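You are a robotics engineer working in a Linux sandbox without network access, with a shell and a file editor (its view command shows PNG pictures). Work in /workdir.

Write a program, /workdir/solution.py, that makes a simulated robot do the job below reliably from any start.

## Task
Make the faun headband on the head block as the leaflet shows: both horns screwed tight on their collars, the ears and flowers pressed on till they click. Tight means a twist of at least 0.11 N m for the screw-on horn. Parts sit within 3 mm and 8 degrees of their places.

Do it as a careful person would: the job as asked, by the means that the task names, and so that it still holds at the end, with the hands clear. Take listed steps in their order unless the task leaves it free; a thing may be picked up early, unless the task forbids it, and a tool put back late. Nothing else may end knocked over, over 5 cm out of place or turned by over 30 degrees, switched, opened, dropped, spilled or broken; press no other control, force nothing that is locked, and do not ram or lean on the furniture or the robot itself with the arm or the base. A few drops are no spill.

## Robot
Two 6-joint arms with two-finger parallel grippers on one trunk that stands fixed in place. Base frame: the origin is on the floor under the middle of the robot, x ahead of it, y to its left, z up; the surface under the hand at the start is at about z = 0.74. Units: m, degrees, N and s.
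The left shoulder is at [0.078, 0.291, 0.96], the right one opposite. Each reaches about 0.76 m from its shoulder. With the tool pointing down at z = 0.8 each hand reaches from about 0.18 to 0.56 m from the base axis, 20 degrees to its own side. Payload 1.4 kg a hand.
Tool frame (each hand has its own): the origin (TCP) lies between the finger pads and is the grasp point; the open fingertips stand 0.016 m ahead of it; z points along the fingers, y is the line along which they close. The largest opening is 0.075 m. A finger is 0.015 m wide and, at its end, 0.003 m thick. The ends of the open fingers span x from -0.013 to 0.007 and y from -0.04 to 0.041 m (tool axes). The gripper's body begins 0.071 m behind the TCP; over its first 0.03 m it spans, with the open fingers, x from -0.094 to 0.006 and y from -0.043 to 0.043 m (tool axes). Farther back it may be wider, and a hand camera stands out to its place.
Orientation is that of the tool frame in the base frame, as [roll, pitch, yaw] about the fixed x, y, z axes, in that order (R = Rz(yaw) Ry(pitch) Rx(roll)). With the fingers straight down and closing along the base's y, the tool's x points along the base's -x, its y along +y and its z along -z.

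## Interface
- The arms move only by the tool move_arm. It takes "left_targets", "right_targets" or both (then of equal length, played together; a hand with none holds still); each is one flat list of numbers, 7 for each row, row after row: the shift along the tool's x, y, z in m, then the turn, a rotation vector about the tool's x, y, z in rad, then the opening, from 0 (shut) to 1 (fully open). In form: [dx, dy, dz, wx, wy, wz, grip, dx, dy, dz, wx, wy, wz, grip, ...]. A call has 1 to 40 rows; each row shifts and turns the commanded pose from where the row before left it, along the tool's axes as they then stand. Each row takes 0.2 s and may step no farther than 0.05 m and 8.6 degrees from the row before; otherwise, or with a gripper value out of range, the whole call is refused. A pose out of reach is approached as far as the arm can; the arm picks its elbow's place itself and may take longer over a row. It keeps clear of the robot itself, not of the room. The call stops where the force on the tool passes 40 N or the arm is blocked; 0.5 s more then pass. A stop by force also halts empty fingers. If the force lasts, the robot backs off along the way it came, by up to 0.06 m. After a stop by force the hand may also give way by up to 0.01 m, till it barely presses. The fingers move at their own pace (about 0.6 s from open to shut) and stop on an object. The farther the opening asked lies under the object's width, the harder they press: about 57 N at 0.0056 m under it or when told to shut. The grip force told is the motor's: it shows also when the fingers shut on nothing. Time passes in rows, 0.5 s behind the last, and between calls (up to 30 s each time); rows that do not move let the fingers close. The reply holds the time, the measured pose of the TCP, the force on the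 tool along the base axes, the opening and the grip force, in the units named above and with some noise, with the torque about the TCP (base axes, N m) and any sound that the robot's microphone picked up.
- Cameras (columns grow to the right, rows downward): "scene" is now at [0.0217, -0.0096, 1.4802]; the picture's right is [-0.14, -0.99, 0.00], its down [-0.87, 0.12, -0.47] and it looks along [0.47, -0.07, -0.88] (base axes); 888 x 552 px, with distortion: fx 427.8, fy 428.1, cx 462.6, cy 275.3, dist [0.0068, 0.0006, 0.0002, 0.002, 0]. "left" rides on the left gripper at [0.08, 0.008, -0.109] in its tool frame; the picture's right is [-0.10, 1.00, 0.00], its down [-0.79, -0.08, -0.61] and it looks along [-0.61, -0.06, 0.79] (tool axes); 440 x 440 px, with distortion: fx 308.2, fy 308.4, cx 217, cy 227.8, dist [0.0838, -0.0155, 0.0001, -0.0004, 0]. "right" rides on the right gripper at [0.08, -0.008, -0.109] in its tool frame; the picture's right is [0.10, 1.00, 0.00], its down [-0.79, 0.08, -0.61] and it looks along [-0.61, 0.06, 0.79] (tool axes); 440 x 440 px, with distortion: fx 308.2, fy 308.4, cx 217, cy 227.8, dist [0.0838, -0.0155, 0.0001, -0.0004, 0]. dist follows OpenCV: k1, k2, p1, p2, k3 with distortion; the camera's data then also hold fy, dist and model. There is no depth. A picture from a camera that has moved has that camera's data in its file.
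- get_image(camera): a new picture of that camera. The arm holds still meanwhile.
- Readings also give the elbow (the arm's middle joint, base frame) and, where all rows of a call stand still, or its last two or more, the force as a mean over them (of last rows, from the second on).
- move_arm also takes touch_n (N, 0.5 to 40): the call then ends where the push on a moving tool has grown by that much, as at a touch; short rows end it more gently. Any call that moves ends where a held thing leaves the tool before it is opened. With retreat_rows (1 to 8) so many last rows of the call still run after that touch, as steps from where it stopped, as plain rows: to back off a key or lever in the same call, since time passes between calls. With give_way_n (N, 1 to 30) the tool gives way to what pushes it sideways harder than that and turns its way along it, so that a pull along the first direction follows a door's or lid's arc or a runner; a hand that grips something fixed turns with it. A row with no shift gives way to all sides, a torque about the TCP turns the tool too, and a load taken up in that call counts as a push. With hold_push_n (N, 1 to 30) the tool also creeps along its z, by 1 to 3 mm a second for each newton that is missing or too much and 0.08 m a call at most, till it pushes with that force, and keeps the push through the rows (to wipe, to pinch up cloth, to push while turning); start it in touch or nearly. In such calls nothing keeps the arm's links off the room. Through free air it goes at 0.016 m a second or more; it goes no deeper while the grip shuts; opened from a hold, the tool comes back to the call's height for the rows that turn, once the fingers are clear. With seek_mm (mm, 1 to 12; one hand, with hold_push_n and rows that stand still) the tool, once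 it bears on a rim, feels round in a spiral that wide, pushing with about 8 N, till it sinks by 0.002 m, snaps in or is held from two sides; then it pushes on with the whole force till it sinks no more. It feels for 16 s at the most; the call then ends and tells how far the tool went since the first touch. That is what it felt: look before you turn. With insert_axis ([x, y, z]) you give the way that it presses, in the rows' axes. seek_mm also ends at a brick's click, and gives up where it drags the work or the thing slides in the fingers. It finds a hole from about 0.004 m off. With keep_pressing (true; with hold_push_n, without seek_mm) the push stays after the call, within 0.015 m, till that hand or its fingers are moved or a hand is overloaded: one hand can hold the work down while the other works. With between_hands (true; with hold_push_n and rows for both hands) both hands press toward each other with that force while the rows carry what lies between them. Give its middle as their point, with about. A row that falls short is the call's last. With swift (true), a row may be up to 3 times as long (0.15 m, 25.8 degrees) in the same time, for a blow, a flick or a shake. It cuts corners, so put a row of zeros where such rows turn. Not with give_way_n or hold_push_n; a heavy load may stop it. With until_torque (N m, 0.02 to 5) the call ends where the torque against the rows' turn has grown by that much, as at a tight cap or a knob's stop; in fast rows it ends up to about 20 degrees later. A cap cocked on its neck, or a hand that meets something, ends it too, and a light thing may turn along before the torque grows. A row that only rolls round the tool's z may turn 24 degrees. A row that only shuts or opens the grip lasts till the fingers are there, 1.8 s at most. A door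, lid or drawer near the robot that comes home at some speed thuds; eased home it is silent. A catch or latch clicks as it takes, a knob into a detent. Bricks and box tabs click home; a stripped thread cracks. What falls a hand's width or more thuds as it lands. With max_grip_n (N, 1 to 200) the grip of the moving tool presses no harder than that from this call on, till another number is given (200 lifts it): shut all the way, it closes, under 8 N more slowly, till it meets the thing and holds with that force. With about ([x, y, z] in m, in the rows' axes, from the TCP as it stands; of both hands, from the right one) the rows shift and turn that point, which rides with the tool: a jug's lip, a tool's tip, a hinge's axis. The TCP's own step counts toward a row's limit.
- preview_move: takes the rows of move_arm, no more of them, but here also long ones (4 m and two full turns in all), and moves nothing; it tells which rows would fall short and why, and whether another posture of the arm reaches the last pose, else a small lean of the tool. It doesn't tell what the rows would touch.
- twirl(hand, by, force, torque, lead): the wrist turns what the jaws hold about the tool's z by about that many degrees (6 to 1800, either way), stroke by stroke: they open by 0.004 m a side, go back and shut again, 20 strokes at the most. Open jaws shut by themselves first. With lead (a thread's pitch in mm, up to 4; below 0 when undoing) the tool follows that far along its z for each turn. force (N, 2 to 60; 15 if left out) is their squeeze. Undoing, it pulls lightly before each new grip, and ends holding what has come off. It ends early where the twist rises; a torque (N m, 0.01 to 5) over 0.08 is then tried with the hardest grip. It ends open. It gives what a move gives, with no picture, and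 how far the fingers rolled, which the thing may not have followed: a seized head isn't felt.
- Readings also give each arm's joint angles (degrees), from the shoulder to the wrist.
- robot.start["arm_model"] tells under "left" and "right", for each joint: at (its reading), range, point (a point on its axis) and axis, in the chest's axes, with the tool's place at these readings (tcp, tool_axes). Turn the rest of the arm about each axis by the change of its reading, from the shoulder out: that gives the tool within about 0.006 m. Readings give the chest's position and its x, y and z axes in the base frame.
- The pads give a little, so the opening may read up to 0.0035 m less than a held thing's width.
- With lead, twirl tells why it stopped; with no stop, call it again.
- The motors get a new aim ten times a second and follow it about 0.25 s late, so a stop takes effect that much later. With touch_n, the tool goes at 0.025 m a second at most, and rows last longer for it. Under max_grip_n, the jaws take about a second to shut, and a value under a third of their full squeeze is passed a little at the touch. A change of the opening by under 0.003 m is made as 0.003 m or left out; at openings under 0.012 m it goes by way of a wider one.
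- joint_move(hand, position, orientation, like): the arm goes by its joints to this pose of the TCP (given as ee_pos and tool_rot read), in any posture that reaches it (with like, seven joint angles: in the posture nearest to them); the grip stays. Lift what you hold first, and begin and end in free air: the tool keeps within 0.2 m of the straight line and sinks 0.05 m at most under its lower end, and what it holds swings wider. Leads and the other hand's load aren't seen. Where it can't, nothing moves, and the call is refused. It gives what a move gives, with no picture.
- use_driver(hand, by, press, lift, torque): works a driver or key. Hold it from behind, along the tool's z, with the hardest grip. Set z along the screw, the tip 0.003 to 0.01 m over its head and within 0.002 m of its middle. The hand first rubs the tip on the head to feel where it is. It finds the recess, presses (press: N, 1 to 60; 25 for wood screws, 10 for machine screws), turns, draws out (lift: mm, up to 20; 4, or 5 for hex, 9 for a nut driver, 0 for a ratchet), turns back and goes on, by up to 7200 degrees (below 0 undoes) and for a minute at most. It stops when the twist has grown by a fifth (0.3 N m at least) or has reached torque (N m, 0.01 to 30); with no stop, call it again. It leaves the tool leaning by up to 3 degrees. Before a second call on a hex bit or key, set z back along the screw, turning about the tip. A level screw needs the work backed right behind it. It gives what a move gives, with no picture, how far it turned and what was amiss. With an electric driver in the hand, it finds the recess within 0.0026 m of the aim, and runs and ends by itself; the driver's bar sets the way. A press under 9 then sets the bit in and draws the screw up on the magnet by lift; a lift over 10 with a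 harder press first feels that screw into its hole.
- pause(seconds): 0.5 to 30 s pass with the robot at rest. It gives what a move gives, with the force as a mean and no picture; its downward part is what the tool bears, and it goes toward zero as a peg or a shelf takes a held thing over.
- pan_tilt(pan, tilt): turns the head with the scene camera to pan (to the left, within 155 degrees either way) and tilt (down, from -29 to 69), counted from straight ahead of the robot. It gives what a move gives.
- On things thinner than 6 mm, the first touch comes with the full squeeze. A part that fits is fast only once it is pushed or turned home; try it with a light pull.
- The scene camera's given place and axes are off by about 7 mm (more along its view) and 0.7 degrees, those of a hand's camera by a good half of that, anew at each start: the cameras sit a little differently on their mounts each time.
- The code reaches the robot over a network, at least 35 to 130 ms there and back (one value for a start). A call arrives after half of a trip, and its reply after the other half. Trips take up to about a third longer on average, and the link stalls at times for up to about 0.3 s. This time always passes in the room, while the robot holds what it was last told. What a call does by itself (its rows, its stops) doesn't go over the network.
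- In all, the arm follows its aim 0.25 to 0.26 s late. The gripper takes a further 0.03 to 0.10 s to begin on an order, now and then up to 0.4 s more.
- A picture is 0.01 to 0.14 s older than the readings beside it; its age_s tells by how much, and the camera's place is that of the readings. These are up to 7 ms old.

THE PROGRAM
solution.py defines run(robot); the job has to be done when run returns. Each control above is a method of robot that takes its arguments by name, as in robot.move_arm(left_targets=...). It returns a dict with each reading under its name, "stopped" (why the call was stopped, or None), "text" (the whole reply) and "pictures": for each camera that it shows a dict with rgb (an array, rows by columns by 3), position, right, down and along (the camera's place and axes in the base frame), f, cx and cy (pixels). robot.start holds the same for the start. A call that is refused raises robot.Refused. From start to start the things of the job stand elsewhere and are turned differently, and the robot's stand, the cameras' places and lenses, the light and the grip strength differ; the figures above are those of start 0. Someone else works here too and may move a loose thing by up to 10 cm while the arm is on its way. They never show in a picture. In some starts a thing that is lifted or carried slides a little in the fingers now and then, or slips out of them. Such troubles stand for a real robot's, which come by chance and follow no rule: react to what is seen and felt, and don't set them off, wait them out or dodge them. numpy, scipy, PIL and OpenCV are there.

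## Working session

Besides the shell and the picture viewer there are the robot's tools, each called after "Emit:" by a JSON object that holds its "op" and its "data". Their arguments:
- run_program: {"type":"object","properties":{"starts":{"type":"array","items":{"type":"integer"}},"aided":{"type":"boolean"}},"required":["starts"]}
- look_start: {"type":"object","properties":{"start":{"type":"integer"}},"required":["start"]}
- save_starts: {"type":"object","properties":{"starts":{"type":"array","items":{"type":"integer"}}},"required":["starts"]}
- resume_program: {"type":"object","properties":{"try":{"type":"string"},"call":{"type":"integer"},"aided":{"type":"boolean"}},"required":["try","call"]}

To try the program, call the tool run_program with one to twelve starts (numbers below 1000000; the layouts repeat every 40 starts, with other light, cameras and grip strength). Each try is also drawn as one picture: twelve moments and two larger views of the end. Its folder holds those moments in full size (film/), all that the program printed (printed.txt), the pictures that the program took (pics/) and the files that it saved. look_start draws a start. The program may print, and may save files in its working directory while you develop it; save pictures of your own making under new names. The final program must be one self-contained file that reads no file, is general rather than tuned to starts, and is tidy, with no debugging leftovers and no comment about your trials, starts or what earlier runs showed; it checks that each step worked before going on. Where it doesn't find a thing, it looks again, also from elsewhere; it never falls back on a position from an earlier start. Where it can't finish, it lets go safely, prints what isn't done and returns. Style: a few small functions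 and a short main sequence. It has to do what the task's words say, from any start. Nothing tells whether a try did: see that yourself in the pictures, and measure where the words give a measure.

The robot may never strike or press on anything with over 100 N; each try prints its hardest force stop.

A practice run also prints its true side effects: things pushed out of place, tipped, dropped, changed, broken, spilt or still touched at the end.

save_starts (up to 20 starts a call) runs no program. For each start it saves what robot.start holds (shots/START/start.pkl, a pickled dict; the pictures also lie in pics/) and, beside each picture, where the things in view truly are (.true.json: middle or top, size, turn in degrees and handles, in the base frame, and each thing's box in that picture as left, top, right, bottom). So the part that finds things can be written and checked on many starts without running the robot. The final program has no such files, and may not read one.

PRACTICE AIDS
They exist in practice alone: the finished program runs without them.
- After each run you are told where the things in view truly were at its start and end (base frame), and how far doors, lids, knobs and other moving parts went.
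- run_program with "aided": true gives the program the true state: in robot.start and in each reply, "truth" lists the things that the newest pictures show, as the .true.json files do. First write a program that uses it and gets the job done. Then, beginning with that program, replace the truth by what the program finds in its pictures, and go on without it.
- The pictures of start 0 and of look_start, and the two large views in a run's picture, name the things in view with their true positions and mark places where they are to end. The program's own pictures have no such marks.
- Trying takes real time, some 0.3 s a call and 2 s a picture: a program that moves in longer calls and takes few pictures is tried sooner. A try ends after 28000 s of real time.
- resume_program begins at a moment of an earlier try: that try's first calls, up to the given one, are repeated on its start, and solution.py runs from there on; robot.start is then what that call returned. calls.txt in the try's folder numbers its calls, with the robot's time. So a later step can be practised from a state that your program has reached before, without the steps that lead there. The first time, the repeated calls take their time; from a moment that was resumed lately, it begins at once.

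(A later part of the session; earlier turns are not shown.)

View /workdir/v/a.png

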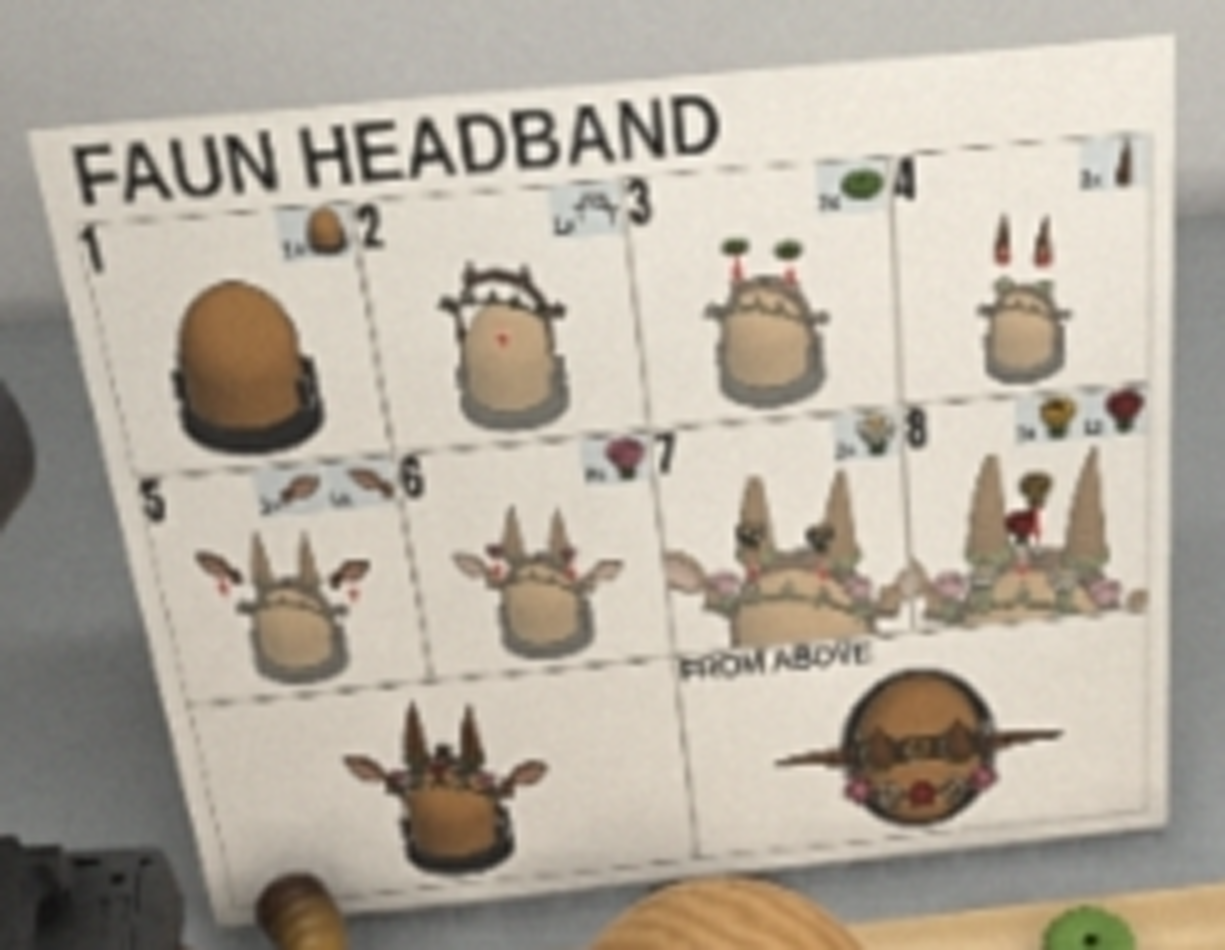

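View /workdir/v/b.png

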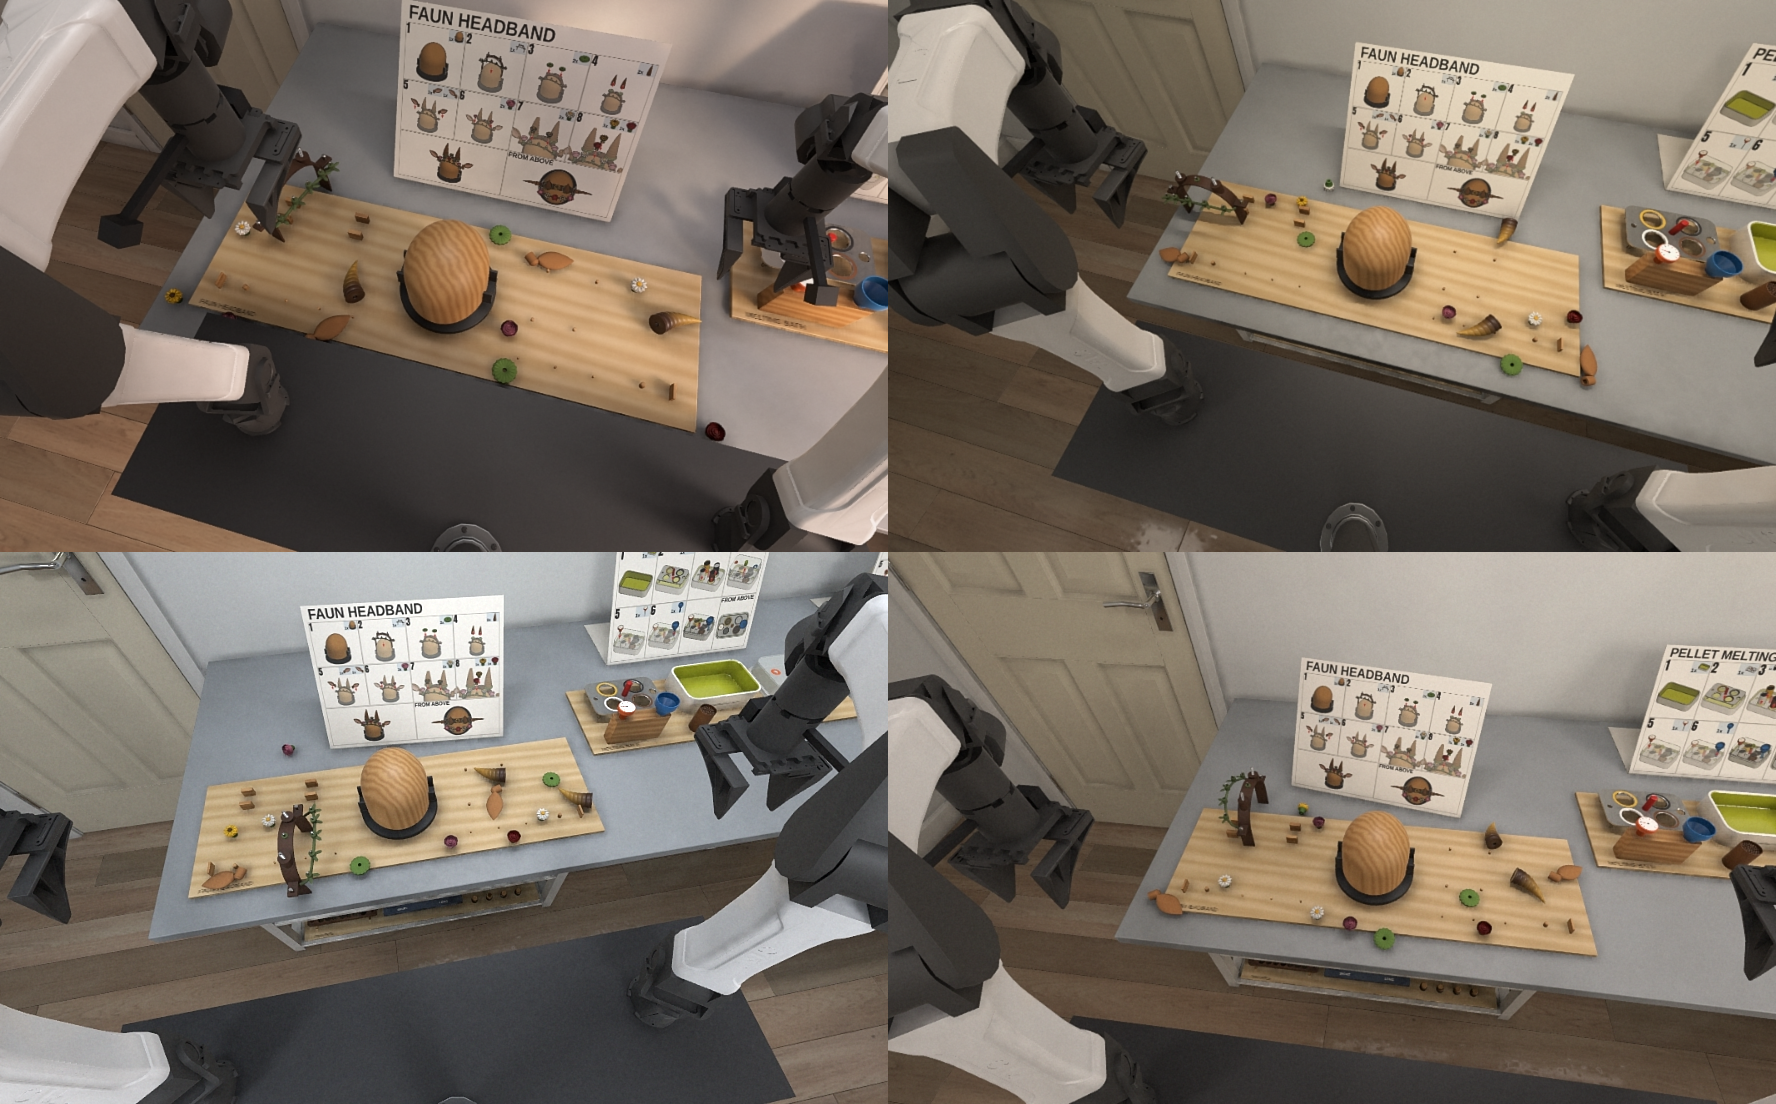

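```bash
cd /workdir; cat > truth.py <<'E'
import json,pickle
def truth(s):
    T={}
    for c in ['scene','left','right']:
        for t in json.load(open(f'/workdir/shots/{s}/pics/000_{c}.true.json'))['things']:
            T[(t['name'],tuple(t.get('centre',t.get('top',[]))))]=t
    return list(T.values())
E
python3 -c "
from truth import *
import collections
D=collections.defaultdict(list)
for s in range(40):
    for t in truth(s): D[t['name']].append((s,t))
for n,l in D.items():
    print(n,len(l), set(k for s,t in l for k in t))
for n in ['screw-on horn','left faun ear','right faun ear','moss collar']:
    print(n)
    print('; '.join('%d:%s y%d t%d'%(s,str(t['centre']).replace(' ',''),t['yaw'],t['tilt']) for s,t in D[n]))
import numpy as np
for n in ['red rose','white daisy','pink rose','yellow sunflower']:
    c=np.array([t['centre'] for s,t in D[n]]); print(n,c.min(0),c.max(0),collections.Counter(t['tilt'] for s,t in D[n]),collections.Counter(c[:,2]))
"
```

```text
vine headband 40 {'size', 'name', 'foot_top_z', 'box', 'tilt', 'centre', 'yaw'}
moss collar 78 {'size', 'name', 'foot_top_z', 'box', 'tilt', 'centre', 'yaw'}
screw-on horn 80 {'size', 'name', 'foot_top_z', 'box', 'tilt', 'centre', 'yaw'}
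left faun ear 39 {'size', 'name', 'foot_top_z', 'box', 'tilt', 'centre', 'yaw'}
right faun ear 40 {'size', 'name', 'foot_top_z', 'box', 'tilt', 'centre', 'yaw'}
red rose 37 {'size', 'name', 'foot_top_z', 'box', 'tilt', 'centre', 'yaw'}
white daisy 78 {'size', 'name', 'foot_top_z', 'box', 'tilt', 'centre', 'yaw'}
pink rose 76 {'size', 'name', 'foot_top_z', 'box', 'tilt', 'centre', 'yaw'}
yellow sunflower 40 {'size', 'name', 'foot_top_z', 'box', 'tilt', 'centre', 'yaw'}
head block 34 {'size', 'name', 'foot_top_z', 'box', 'tilt', 'centre', 'yaw'}
dial thermometer 20 {'size', 'name', 'foot_top_z', 'box', 'tilt', 'centre', 'yaw'}
headband board 30 {'size', 'name', 'foot_top_z', 'box', 'tilt', 'centre', 'yaw'}
headband leaflet 3 {'size', 'name', 'foot_top_z', 'box', 'tilt', 'centre', 'yaw'}
filling funnel 11 {'size', 'name', 'foot_top_z', 'box', 'tilt', 'centre', 'yaw'}
cup rack 4 {'size', 'name', 'foot_top_z', 'box', 'tilt', 'centre', 'yaw'}
brown pellet cup 1 {'size', 'name', 'foot_top_z', 'box', 'tilt', 'centre', 'yaw'}
screw-on horn
0:[0.615,0.139,0.762] y90 t79; 0:[0.447,-0.282,0.761] y36 t103; 1:[0.519,0.123,0.76] y75 t77; 1:[0.262,-0.231,0.761] y-155 t103; 2:[0.574,-0.249,0.761] y-119 t97; 2:[0.363,-0.149,0.761] y126 t103; 3:[0.615,-0.048,0.762] y90 t80; 3:[0.466,-0.218,0.761] y-126 t103; 4:[0.361,-0.194,0.761] y-166 t97; 4:[0.623,-0.162,0.76] y60 t79; 5:[0.301,0.288,0.761] y-26 t97; 5:[0.365,-0.251,0.761] y-1 t103; 6:[0.229,-0.129,0.752] y-130 t97; 6:[0.247,-0.326,0.761] y-91 t77; 7:[0.505,-0.043,0.761] y101 t97; 7:[0.507,-0.192,0.761] y-168 t103; 8:[0.429,-0.261,0.761] y132 t103; 8:[0.51,-0.399,0.752] y85 t97; 9:[0.471,-0.215,0.761] y178 t97; 9:[0.478,0.003,0.761] y-53 t103; 10:[0.47,-0.408,0.761] y87 t97; 10:[0.485,-0.188,0.761] y-66 t103; 11:[0.555,-0.137,0.761] y48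 t97; 11:[0.271,-0.321,0.755] y-146 t118; 12:[0.562,0.093,0.762] y62 t80; 12:[0.527,-0.262,0.761] y-19 t103; 13:[0.291,0.001,0.752] y-41 t97; 13:[0.333,-0.34,0.756] y69 t101; 14:[0.426,-0.251,0.761] y164 t97; 14:[0.357,-0.42,0.761] y77 t97; 15:[0.497,-0.206,0.761] y-56 t97; 15:[0.351,-0.558,0.752] y52 t97; 16:[0.572,-0.185,0.758] y-100 t94; 16:[0.333,-0.151,0.761] y-173 t103; 17:[0.484,-0.081,0.761] y-4 t97; 17:[0.409,-0.27,0.761] y17 t103; 18:[0.577,-0.183,0.761] y8 t97; 18:[0.48,-0.352,0.761] y115 t103; 19:[0.513,-0.1,0.761] y78 t97; 19:[0.574,-0.301,0.761] y-168 t103; 20:[0.455,-0.371,0.752] y-113 t104; 20:[0.604,-0.131,0.761] y-42 t97; 21:[0.493,-0.377,0.761] y-180 t97; 21:[0.46,-0.269,0.761] y-71 t103; 22:[0.463,-0.469,0.754] y-147 t97; 22:[0.634,-0.269,0.761] y91 t97; 23:[0.334,-0.157,0.761] y84 t97; 23:[0.21,0.021,0.752] y-177 t97; 24:[0.524,-0.225,0.761] y32 t97; 24:[0.549,-0.372,0.761] y-159 t103; 25:[0.268,-0.122,0.761] y-96 t97; 25:[0.491,-0.053,0.761] y175 t103; 26:[0.596,0.024,0.752] y100 t97; 26:[0.524,-0.223,0.761] y170 t103; 27:[0.441,-0.334,0.761] y160 t97; 27:[0.496,-0.239,0.761] y-85 t103; 28:[0.611,0.082,0.762] y92 t74; 28:[0.425,-0.292,0.761] y-48 t103; 29:[0.473,-0.048,0.761] y3 t97; 29:[0.402,-0.317,0.761] y-109 t103; 30:[0.354,-0.239,0.761] y70 t97; 30:[0.398,-0.122,0.761] y-12 t103; 31:[0.525,-0.291,0.761] y-177 t97; 31:[0.656,-0.225,0.761] y-54 t97; 32:[0.424,-0.226,0.761] y-164 t97; 32:[0.471,-0.405,0.761] y19 t103; 33:[0.378,-0.368,0.761] y-70 t97; 33:[0.49,-0.288,0.761] y29 t103; 34:[0.304,-0.239,0.752] y-121 t103; 34:[0.345,-0.014,0.761] y107 t92; 35:[0.451,-0.256,0.761] y-45 t97; 35:[0.504,-0.137,0.761] y-166 t103; 36:[0.318,-0.279,0.752] y-163 t97; 36:[0.546,-0.288,0.761] y-172 t103; 37:[0.357,-0.292,0.761] y40 t97; 37:[0.499,-0.204,0.761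] y-19 t103; 38:[0.323,-0.24,0.764] y48 t94; 38:[0.533,-0.235,0.761] y-7 t103; 39:[0.297,-0.307,0.757] y-172 t96; 39:[0.436,-0.229,0.761] y39 t103
left faun ear
0:[0.346,0.256,0.753] y151 t87; 1:[0.356,0.167,0.754] y98 t90; 2:[0.574,0.229,0.754] y-31 t90; 3:[0.419,0.565,0.75] y43 t87; 4:[0.542,0.2,0.754] y16 t90; 5:[0.207,0.295,0.753] y113 t92; 6:[0.233,0.072,0.751] y-177 t91; 7:[0.329,0.236,0.75] y81 t82; 8:[0.277,0.194,0.754] y17 t90; 9:[0.413,0.514,0.754] y-169 t90; 10:[0.4,0.127,0.754] y-121 t90; 11:[0.552,0.185,0.754] y-81 t90; 12:[0.368,0.423,0.754] y118 t90; 13:[0.334,0.215,0.751] y95 t82; 14:[0.271,0.418,0.75] y8 t84; 15:[0.288,0.163,0.754] y-8 t90; 16:[0.344,0.504,0.751] y-130 t98; 17:[0.384,0.496,0.752] y-120 t95; 18:[0.422,0.379,0.754] y-113 t90; 20:[0.492,0.349,0.754] y-46 t90; 21:[0.449,0.468,0.745] y-6 t90; 22:[0.416,0.409,0.751] y-157 t97; 23:[0.358,0.25,0.754] y-60 t90; 24:[0.443,0.384,0.754] y-24 t90; 25:[0.256,0.116,0.754] y80 t90; 26:[0.278,0.284,0.749] y49 t79; 27:[0.354,0.367,0.75] y-124 t95; 28:[0.415,0.378,0.754] y-22 t90; 29:[0.409,0.429,0.754] y-125 t90; 30:[0.3,0.496,0.753] y-165 t102; 31:[0.404,0.432,0.753] y35 t91; 32:[0.368,0.26,0.754] y25 t90; 33:[0.601,0.021,0.754] y127 t96; 34:[0.526,0.478,0.754] y173 t90; 35:[0.436,0.47,0.75] y-153 t93; 36:[0.37,0.122,0.754] y80 t90; 37:[0.236,0.362,0.751] y-15 t96; 38:[0.362,0.447,0.752] y125 t101; 39:[0.54,0.338,0.754] y106 t90
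right faun ear
0:[0.531,-0.239,0.754] y13 t90; 1:[0.509,-0.247,0.753] y-111 t89; 2:[0.493,-0.127,0.754] y-166 t90; 3:[0.444,-0.017,0.756] y-150 t100; 4:[0.423,-0.085,0.754] y65 t90; 5:[0.427,-0.034,0.754] y-45 t90; 6:[0.326,-0.439,0.753] y115 t92; 7:[0.384,-0.175,0.754] y-177 t90; 8:[0.4,-0.448,0.754] y-59 t90; 9:[0.396,-0.095,0.756] y79 t77; 10:[0.307,-0.302,0.754] y-48 t93; 11:[0.516,-0.323,0.754] y38 t90; 12:[0.433,-0.218,0.754] y42 t90; 13:[0.548,-0.314,0.754] y-102 t90; 14:[0.508,-0.346,0.753] y15 t93; 15:[0.409,-0.428,0.754] y122 t90; 16:[0.323,-0.358,0.748] y25 t107; 17:[0.449,-0.189,0.754] y-43 t90; 18:[0.501,-0.182,0.756] y-168 t102; 19:[0.436,-0.362,0.754] y51 t90; 20:[0.382,-0.331,0.754] y-167 t90; 21:[0.502,-0.318,0.754] y-174 t90; 22:[0.421,-0.455,0.751] y122 t88; 23:[0.304,-0.337,0.754] y-127 t90; 24:[0.361,-0.067,0.754] y71 t90; 25:[0.371,-0.346,0.754] y97 t90; 26:[0.383,-0.236,0.754] y-102 t90; 27:[0.566,-0.331,0.756] y83 t104; 28:[0.459,-0.39,0.754] y-10 t90; 29:[0.328,-0.331,0.754] y37 t90; 30:[0.379,-0.318,0.754] y-11 t90; 31:[0.571,-0.371,0.754] y-30 t90; 32:[0.277,-0.349,0.747] y124 t80; 33:[0.332,-0.155,0.751] y73 t85; 34:[0.499,-0.114,0.754] y-98 t90; 35:[0.362,-0.356,0.754] y112 t90; 36:[0.406,-0.343,0.754] y4 t112; 37:[0.24,-0.4,0.75] y-9 t111; 38:[0.533,-0.31,0.754] y36 t90; 39:[0.423,-0.172,0.754] y149 t90
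moss collar
0:[0.467,-0.432,0.754] y-49 t0; 0:[0.584,-0.186,0.754] y-167 t0; 1:[0.434,-0.358,0.754] y94 t0; 1:[0.354,-0.381,0.754] y110 t0; 2:[0.4,-0.343,0.754] y-96 t0; 2:[0.598,-0.101,0.754] y73 t0; 3:[0.532,-0.194,0.754] y77 t0; 3:[0.441,-0.319,0.745] y78 t0; 4:[0.606,0.133,0.754] y43 t0; 4:[0.496,-0.25,0.754] y-110 t0; 5:[0.214,0.002,0.754] y158 t0; 5:[0.454,0.061,0.754] y116 t0; 6:[0.239,-0.232,0.752] y94 t23; 6:[0.524,-0.301,0.751] y154 t19; 7:[0.607,-0.181,0.754] y61 t0; 7:[0.33,-0.094,0.75] y2 t16; 8:[0.181,-0.108,0.75] y-44 t16; 8:[0.374,-0.303,0.754] y-84 t0; 9:[0.28,-0.072,0.75] y-122 t16; 10:[0.282,0.121,0.75] y58 t17; 10:[0.395,-0.219,0.754] y68 t0; 11:[0.37,0.1,0.754] y-105 t0; 11:[0.298,-0.163,0.754] y70 t0; 12:[0.569,-0.139,0.752] y-90 t25; 12:[0.413,-0.342,0.754] y136 t0; 13:[0.563,-0.189,0.754] y82 t0; 13:[0.415,-0.16,0.754] y-13 t0; 14:[0.353,-0.308,0.754] y131 t0; 14:[0.241,-0.245,0.752] y-93 t25; 15:[0.257,-0.045,0.754] y80 t0; 15:[0.367,-0.322,0.754] y81 t0; 16:[0.452,0.236,0.754] y-123 t0; 16:[0.285,-0.22,0.751] y173 t19; 17:[0.351,-0.108,0.754] y85 t0; 17:[0.382,-0.177,0.754] y135 t0; 18:[0.402,0.117,0.754] y-153 t0; 18:[0.541,-0.32,0.754] y161 t0; 19:[0.349,0.038,0.754] y70 t0; 19:[0.476,-0.277,0.754] y39 t0; 20:[0.604,-0.009,0.754] y-40 t0; 20:[0.331,-0.129,0.75] y-22 t16; 21:[0.341,0.054,0.752] y-88 t24; 21:[0.342,-0.23,0.753] y121 t28; 22:[0.412,-0.186,0.754] y-92 t0; 22:[0.668,-0.073,0.753] y-166 t28; 23:[0.272,-0.045,0.754] y-2 t0; 23:[0.247,-0.19,0.754] y-117 t0; 24:[0.381,-0.469,0.745] y32 t0; 24:[0.61,-0.089,0.754] y71 t0; 25:[0.403,-0.163,0.754] y65 t0; 25:[0.233,-0.207,0.75] y73 t18; 26:[0.296,-0.257,0.754] y-53 t0; 26:[0.495,-0.151,0.754] y-98 t0; 27:[0.464,-0.48,0.754] y-4 t0; 27:[0.429,-0.209,0.754] y116 t0; 28:[0.353,-0.07,0.754] y65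 t0; 28:[0.455,-0.444,0.754] y113 t0; 29:[0.348,-0.234,0.754] y-90 t0; 30:[0.507,-0.25,0.754] y-154 t0; 30:[0.25,-0.248,0.754] y-180 t0; 31:[0.486,-0.169,0.754] y-80 t0; 31:[0.381,-0.006,0.75] y-86 t16; 32:[0.285,-0.134,0.75] y-172 t19; 32:[0.384,-0.366,0.754] y-123 t0; 33:[0.351,-0.02,0.754] y130 t0; 33:[0.625,-0.273,0.751] y162 t19; 34:[0.337,0.18,0.751] y161 t21; 34:[0.477,0.012,0.754] y180 t0; 35:[0.357,-0.018,0.754] y78 t0; 35:[0.454,-0.399,0.752] y36 t25; 36:[0.458,-0.267,0.754] y128 t0; 36:[0.347,0.015,0.754] y98 t0; 37:[0.517,-0.025,0.753] y29 t28; 37:[0.266,0.001,0.754] y92 t0; 38:[0.405,-0.303,0.754] y113 t0; 38:[0.282,-0.16,0.75] y-33 t17; 39:[0.562,0.195,0.754] y178 t0; 39:[0.293,0.062,0.753] y-36 t29
red rose [ 0.201 -0.517  0.751] [0.606 0.153 0.762] Counter({0: 34, 63: 1, 4: 1, 64: 1}) Counter({np.float64(0.761): 27, np.float64(0.752): 7, np.float64(0.751): 2, np.float64(0.762): 1})
white daisy [ 0.182 -0.42   0.751] [0.627 0.56  0.761] Counter({0: 73, 62: 2, 180: 1, 137: 1, 65: 1}) Counter({np.float64(0.761): 61, np.float64(0.752): 13, np.float64(0.751): 3, np.float64(0.756): 1})
pink rose [ 0.182 -0.478  0.751] [0.743 0.463 0.761] Counter({0: 67, 88: 5, 62: 4}) Counter({np.float64(0.761): 55, np.float64(0.752): 12, np.float64(0.751): 4, np.float64(0.753): 4, np.float64(0.754): 1})
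yellow sunflower [ 0.199 -0.025  0.752] [0.683 0.568 0.761] Counter({0: 35, 88: 4, 180: 1}) Counter({np.float64(0.761): 29, np.float64(0.752): 7, np.float64(0.754): 3, np.float64(0.753): 1})
```

```bash
cd /workdir; cat > kin.py <<'E'
import numpy as np, cv2, time, pickle
from scipy.spatial.transform import Rotation as Rot
from scipy.optimize import least_squares

def unit(v):
    v=np.asarray(v,float); return v/np.linalg.norm(v)
def rot(v): return cv2.Rodrigues(np.asarray(v,float))[0]
def rotvec(R): return Rot.from_matrix(R).as_rotvec()
def pose(R=None,p=(0,0,0)):
    T=np.eye(4)
    if R is not None: T[:3,:3]=R
    T[:3,3]=p; return T
def inv(T):
    return pose(T[:3,:3].T,-T[:3,:3].T@T[:3,3])
def rx(d): return rot([np.radians(d),0,0])
def ry(d): return rot([0,np.radians(d),0])
def rz(d): return rot([0,0,np.radians(d)])
DOWN=np.diag([-1.,1,-1])
class Kin:
    J=[0,1,3,4,5,6]
    def __init__(s,start,side):
        m=start['arm_model'][side]
        c=np.array(start['chest position'])
        s.q0=np.radians(m['at'])[s.J]
        s.lo,s.hi=np.radians(m['range'])[s.J].T
        s.pt=np.array(m['point'])[s.J]+c
        s.ax=np.array([unit(a) for a in np.array(m['axis'])[s.J]])
        R=Rot.from_matrix(np.array(m['tool_axes']).T).as_matrix()
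        s.T0=pose(R,np.array(m['tcp'])+c)
    def chain(s,q):
        R,p=np.eye(3),np.zeros(3); pts=[];axs=[]
        for a,o,d in zip(s.ax,s.pt,q-s.q0):
            pts.append(R@o+p); axs.append(R@a)
            Rj=rot(a*d)
            p=p+R@(o-Rj@o); R=R@Rj
        return pose(R,p)@s.T0,np.array(pts),np.array(axs)
    def fk(s,q): return s.chain(q)[0]
    def ik(s,T,q=None,margin=0.0,n=40):
        q=(s.q0 if q is None else q).copy()
        lo,hi=s.lo+margin,s.hi-margin
        for i in range(n):
            C,pts,axs=s.chain(q)
            e=np.r_[T[:3,3]-C[:3,3],0.2*rotvec(T[:3,:3]@C[:3,:3].T)]
            if np.linalg.norm(e)<1e-4: break
            J=np.vstack([np.cross(axs,C[:3,3]-pts).T,0.2*axs.T])
            dq=np.linalg.solve(J.T@J+1e-4*np.eye(6),J.T@e)
            dq*=min(1,0.5/abs(dq).max())
            q=np.clip(q+dq,lo,hi)
        return q,np.linalg.norm(e)
E
python3 -c "
from kin import *
st=pickle.load(open('shots/0/start.pkl','rb'))
K=Kin(st,'right')
for s in range(1,6):
    s2=pickle.load(open(f'shots/{s}/start.pkl','rb'))
    T=K.fk(np.radians(s2['right_joint angles'])[K.J]); print(T[:3,3]-s2['right_ee_pos'], Rot.from_matrix(T[:3,:3]).as_euler('xyz',degrees=True), s2['right_tool_rot'])
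for tilt in (-20,0,15,30,45,60,90):
  print('tilt',tilt)
  for z in (0.76,0.8,0.86,0.9,0.94,0.98,1.02,1.06,1.1):
    ok=[]
    for r in np.arange(0.05,0.8,0.01):
        q,e=K.ik(pose(ry(-tilt)@DOWN,[0.06+r,-0.3,z]))
        if e<1e-3: ok.append(r)
    print('  ',z,np.round([min(ok),max(ok)],2) if ok else None,end='')
  print()
"
```

```text
[-0.00019487  0.00017369 -0.00030231] [ 179.69812913   -0.41005502 -179.20402537] [179.6, -0.4, -179.2]
[-1.14630093e-04  5.96147066e-05 -7.29281351e-05] [-1.79776534e+02 -2.01403015e-02  1.79295159e+02] [-179.7, 0.0, 179.3]
[-2.46701020e-04 -1.62605359e-05 -4.23293081e-04] [-1.79298497e+02 -1.10594407e-01 -1.79504657e+02] [-179.3, 0.0, -179.5]
[-1.90810820e-04  9.10345735e-05 -2.36313980e-04] [ 179.5687721    -0.46219914 -179.50398119] [179.5, -0.4, -179.5]
[-0.000153    0.00017352  0.0001039 ] [-1.79398876e+02 -1.11833751e-01 -1.79704661e+02] [-179.4, -0.1, -179.8]
tilt -20
   0.76 [0.05 0.4 ]   0.8 [0.05 0.39]   0.86 [0.05 0.36]   0.9 [0.05 0.33]   0.94 [0.05 0.28]   0.98 None   1.02 None   1.06 None   1.1 None
tilt 0
   0.76 [0.06 0.49]   0.8 [0.05 0.48]   0.86 [0.05 0.47]   0.9 [0.05 0.45]   0.94 [0.05 0.42]   0.98 [0.07 0.38]   1.02 [0.14 0.31]   1.06 None   1.1 None
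tilt 15
   0.76 [0.12 0.55]   0.8 [0.06 0.55]   0.86 [0.05 0.53]   0.9 [0.05 0.52]   0.94 [0.05 0.5 ]   0.98 [0.05 0.48]   1.02 [0.09 0.44]   1.06 [0.14 0.39]   1.1 None
tilt 30
   0.76 [0.19 0.61]   0.8 [0.15 0.61]   0.86 [0.06 0.6 ]   0.9 [0.05 0.59]   0.94 [0.05 0.57]   0.98 [0.05 0.55]   1.02 [0.06 0.53]   1.06 [0.09 0.5 ]   1.1 [0.12 0.46]
tilt 45
   0.76 [0.25 0.67]   0.8 [0.24 0.67]   0.86 [0.13 0.66]   0.9 [0.11 0.65]   0.94 [0.08 0.64]   0.98 [0.05 0.62]   1.02 [0.05 0.6 ]   1.06 [0.05 0.58]   1.1 [0.07 0.54]
tilt 60
   0.76 [0.32 0.72]   0.8 [0.3  0.72]   0.86 [0.27 0.72]   0.9 [0.18 0.71]   0.94 [0.16 0.7 ]   0.98 [0.13 0.69]   1.02 [0.09 0.67]   1.06 [0.05 0.65]   1.1 [0.05 0.62]
tilt 90
   0.76 [0.58 0.75]   0.8 [0.56 0.76]   0.86 [0.52 0.77]   0.9 [0.47 0.77]   0.94 [0.35 0.77]   0.98 [0.32 0.77]   1.02 [0.23 0.76]   1.06 [0.21 0.75]   1.1 [0.18 0.74]
```

```bash
cd /workdir; cat > exlib.py <<'E'
CAMX={}
def rpy(R): return [float(x) for x in Rot.from_matrix(R).as_euler('xyz',degrees=True)]
def meas(r,side): return pose(Rot.from_euler('xyz',r[side+'_tool_rot'],degrees=True).as_matrix(),r[side+'_ee_pos'])
def campose(p): return pose(Rot.from_matrix(np.array([p['right'],p['down'],p['along']]).T).as_matrix(),p['position'])
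class Arm:
    def __init__(s,robot,side):
        s.robot,s.side=robot,side; s.K=Kin(robot.start,side); s.r=robot.start
        s.cmd=meas(s.r,side)
        s.X=inv(s.cmd)@campose(s.r['pictures'][side])
    @property
    def q(s): return np.radians(s.r[s.side+'_joint angles'])[Kin.J]
    @property
    def T(s): return meas(s.r,s.side)
    def jm(s,T):
        q,e=s.K.ik(T,margin=0.03)
        if e>1e-3: print('no ik',T[:3,3]); return False
        like=np.insert(np.degrees(q),2,0).tolist()
        try:
            s.r=s.robot.joint_move(hand=s.side,position=T[:3,3].tolist(),orientation=rpy(T[:3,:3]),like=like)
        except s.robot.Refused as ex:
            print('refused',ex); return False
        s.cmd=T.copy(); s.rep('jm'); return True
    def rep(s,tag):
        D=s.T
        print(tag,s.side,'t',s.r['t'],'err mm',np.round((D[:3,3]-s.cmd[:3,3])*1e3,1),'deg',np.round(np.degrees(rotvec(D[:3,:3]@s.cmd[:3,:3].T)),1),'F',s.r[s.side+'_ft_force'],s.r[s.side+'_wrist_torque'],'w',s.r[s.side+'_width'],s.r[s.side+'_finger_force'],s.r['stopped'],list(s.r.get('pictures',{})))
    def lin(s,T,grip=1,step=0.03,astep=7,hold=0,**kw):
        d=T[:3,3]-s.cmd[:3,3]; w=rotvec(T[:3,:3]@s.cmd[:3,:3].T)
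        n=int(max(1,np.ceil(np.linalg.norm(d)/step),np.ceil(np.degrees(np.linalg.norm(w))/astep)))
        P=[pose(rot(w*i/n)@s.cmd[:3,:3],s.cmd[:3,3]+d*i/n) for i in range(n+1)]
        rows=[]
        for A,B in zip(P,P[1:]):
            D=inv(A)@B; rows.append([*D[:3,3],*rotvec(D[:3,:3]),grip])
        rows+=[[0]*6+[grip]]*hold
        for i in range(0,len(rows),40):
            s.r=s.robot.move_arm(**{s.side+'_targets':[float(x) for r in rows[i:i+40] for x in r]},**kw)
        s.cmd=T.copy(); s.rep('lin')
    def view(s,target,R,dist):
        C=R@s.X[:3,:3]
        return pose(C,np.array(target)-dist*C[:,2])@inv(s.X)
    def pic(s): 
        r=s.robot.get_image(camera=s.side); return r
def orient(yaw,tilt): return rz(yaw)@ry(-tilt)@DOWN
E
cat > ex1.py <<'E'
def run(robot):
    import os
    print(os.getcwd(), os.listdir('.'))
    L,R=Arm(robot,'left'),Arm(robot,'right')
    print(R.X, L.X)
    print(robot.start.get('truth'))
    for i in range(3): R.lin(R.cmd)
    print(R.r['text']); print(R.r.keys())
    R.lin(pose(orient(20,20),[0.35,-0.25,1.0]))
    for i in range(3): R.lin(R.cmd)
    for i in range(6): R.lin(pose(None,[0.001,0,0])@R.cmd)
    for i in range(6): R.lin(pose(None,[-0.001,0,0])@R.cmd)
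    for i in range(6): R.lin(pose(None,[0,0.001,0])@R.cmd)
    for i in range(6): R.lin(pose(None,[0,-0.001,0])@R.cmd)
    for i in range(6): R.lin(pose(None,[0,0,0.001])@R.cmd)
    for i in range(6): R.lin(pose(None,[0,0,-0.001])@R.cmd)
    r=robot.get_image(camera='scene'); print(r['text'],r.get('truth'))
    for y in (-0.05,0.05,0.15):
      for z in (0.95,0.99):
        R.jm(pose(orient(15,25),[0.50,y,z+0.02])); r=R.pic(); print([(t['name'],t.get('centre')) for t in r['truth'] if 'lea' in t['name'] or 'head' in t['name']])
    R.jm(pose(orient(0,0),[0.3,-0.35,1.0]))
    for y in (0.2,0.3):
      for z in (0.95,0.99):
        L.jm(pose(orient(0,25),[0.50,y,z+0.02])); L.pic()
E
cat kin.py exlib.py ex1.py > solution.py
```

```text
(no output)
```

Emit:
{"op": "run_program", "data": {"starts": [5], "aided": true}}

```text
start 5: the program ran to its end; ended at 47 s after 61 calls; force stops 0; side effects: none; picture: runs/004_start5/film.png
truly, at the start (base frame, m): vine headband middle [0.414, 0.408, 0.811], turned -16.0 degrees; moss collar middle [0.214, 0.002, 0.754], turned 158.0 degrees; moss collar middle [0.454, 0.061, 0.754], turned 116.0 degrees; screw-on horn middle [0.301, 0.288, 0.761], turned -26.0 degrees; left faun ear middle [0.207, 0.295, 0.753], turned 113.0 degrees; screw-on horn middle [0.365, -0.251, 0.761], turned -1.0 degrees; right faun ear middle [0.427, -0.034, 0.754], turned -45.0 degrees; red rose middle [0.201, -0.317, 0.752], turned -89.0 degrees; white daisy middle [0.346, 0.509, 0.761], turned -88.0 degrees; white daisy middle [0.409, -0.185, 0.761], turned -174.0 degrees; pink rose middle [0.182, 0.459, 0.752], turned -144.0 degrees; pink rose middle [0.279, 0.009, 0.761], turned 60.0 degrees; yellow sunflower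 middle [0.199, 0.568, 0.752], turned 78.0 degrees; dial thermometer middle [0.438, -0.405, 0.801], turned -90.0 degrees; filling funnel middle [0.438, -0.5, 0.808], turned -90.0 degrees; cup rack middle [0.55, -0.47, 0.783], turned -90.0 degrees
truly, at the end (base frame, m): vine headband middle [0.414, 0.408, 0.811], turned -16.0 degrees; moss collar middle [0.214, 0.002, 0.754], turned 158.0 degrees; moss collar middle [0.454, 0.061, 0.754], turned 116.0 degrees; screw-on horn middle [0.301, 0.288, 0.761], turned -26.0 degrees; left faun ear middle [0.207, 0.295, 0.753], turned 113.0 degrees; screw-on horn middle [0.365, -0.251, 0.761], turned -1.0 degrees; right faun ear middle [0.427, -0.034, 0.754], turned -45.0 degrees; red rose middle [0.201, -0.317, 0.752], turned -89.0 degrees; white daisy middle [0.346, 0.509, 0.761], turned -88.0 degrees; white daisy middle [0.409, -0.185, 0.761], turned -174.0 degrees; pink rose middle [0.279, 0.009, 0.761], turned 60.0 degrees; dial thermometer middle [0.438, -0.405, 0.801], turned -90.0 degrees; filling funnel middle [0.438, -0.5, 0.808], turned -90.0 degrees; head block middle [0.33, 0.125, 0.824], turned -90.0 degrees; headband leaflet middle [0.633, 0.081, 0.873], turned -90.0 degrees; cup rack middle [0.55, -0.47, 0.783], turned -90.0 degrees
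', 'centre': [0.199, 0.568, 0.752], 'size': [0.028, 0.028, 0.024], 'yaw': 78.0, 'tilt': 0, 'foot_top_z': [0.74, 0.764]}, {'name': 'dial thermometer', 'centre': [0.438, -0.405, 0.801], 'size': [0.038, 0.038, 0.097], 'yaw': -90.0, 'tilt': 0, 'foot_top_z': [0.753, 0.85]}, {'name': 'head block', 'centre': [0.33, 0.125, 0.824], 'size': [0.164, 0.164, 0.151], 'yaw': -90.0, 'tilt': 0, 'foot_top_z': [0.749, 0.9]}, {'name': 'filling funnel', 'centre': [0.438, -0.5, 0.808], 'size': [0.05, 0.05, 0.094], 'yaw': -90.0, 'tilt': 0, 'foot_top_z': [0.761, 0.855]}]
jm right t 38.6 err mm [-1.8  4.6  0.3] deg [ 0.8 -0.2  2.1] F [-9.7, -5.7, -4.7] [0.06, 0.01, 0.08] w 0.075 0.0 None []
[('vine headband', [0.414, 0.408, 0.811]), ('headband leaflet', [0.633, 0.081, 0.873]), ('head block', [0.33, 0.125, 0.824]), ('headband board', [0.33, 0.125, 0.754])]
jm right t 39.8 err mm [ 3.2  6.7 12.1] deg [ 1.7 -2.4  1.3] F [-8.4, -4.9, -3.3] [0.05, -0.05, 0.07] w 0.075 0.3 None []
[('vine headband', [0.414, 0.408, 0.811]), ('headband leaflet', [0.633, 0.081, 0.873]), ('head block', [0.33, 0.125, 0.824]), ('headband board', [0.33, 0.125, 0.754])]
no ik [0.5  0.05 0.97]
[('vine headband', [0.414, 0.408, 0.811]), ('headband leaflet', [0.633, 0.081, 0.873]), ('head block', [0.33, 0.125, 0.824]), ('headband board', [0.33, 0.125, 0.754])]
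no ik [0.5  0.05 1.01]
[('vine headband', [0.414, 0.408, 0.811]), ('headband leaflet', [0.633, 0.081, 0.873]), ('head block', [0.33, 0.125, 0.824]), ('headband board', [0.33, 0.125, 0.754])]
no ik [0.5  0.15 0.97]
[('vine headband', [0.414, 0.408, 0.811]), ('headband leaflet', [0.633, 0.081, 0.873]), ('head block', [0.33, 0.125, 0.824]), ('headband board', [0.33, 0.125, 0.754])]
no ik [0.5  0.15 1.01]
[('vine headband', [0.414, 0.408, 0.811]), ('headband leaflet', [0.633, 0.081, 0.873]), ('head block', [0.33, 0.125, 0.824]), ('headband board', [0.33, 0.125, 0.754])]
jm right t 42.2 err mm [-0.7 -1.2  0.3] deg [-0.7  1.3 -1.1] F [4.8, 0.3, 2.3] [-0.05, 0.07, -0.06] w 0.075 0.0 None []
jm left t 43.4 err mm [-14.5  -2.5  -5.8] deg [ 0.2  2.9 -3. ] F [-7.2, 1.5, -3.1] [-0.07, 0.09, -0.09] w 0.075 0.1 None []
jm left t 44.5 err mm [ 5.  -4.3  7.3] deg [-0.9 -2.5 -1.1] F [-7.9, 1.3, -5.0] [-0.09, -0.09, -0.12] w 0.075 0.0 None []
jm left t 45.7 err mm [ -6.8   8.3 -15.2] deg [0.7 3.9 2.7] F [8.8, 1.0, 1.5] [0.01, 0.1, 0.06] w 0.075 0.0 None []
jm left t 46.8 err mm [ 7.4  2.6 -5.4] deg [ 0.3 -0.9  0.8] F [-0.1, -0.2, -2.2] [0.02, -0.15, 0.05] w 0.075 0.1 None []
```

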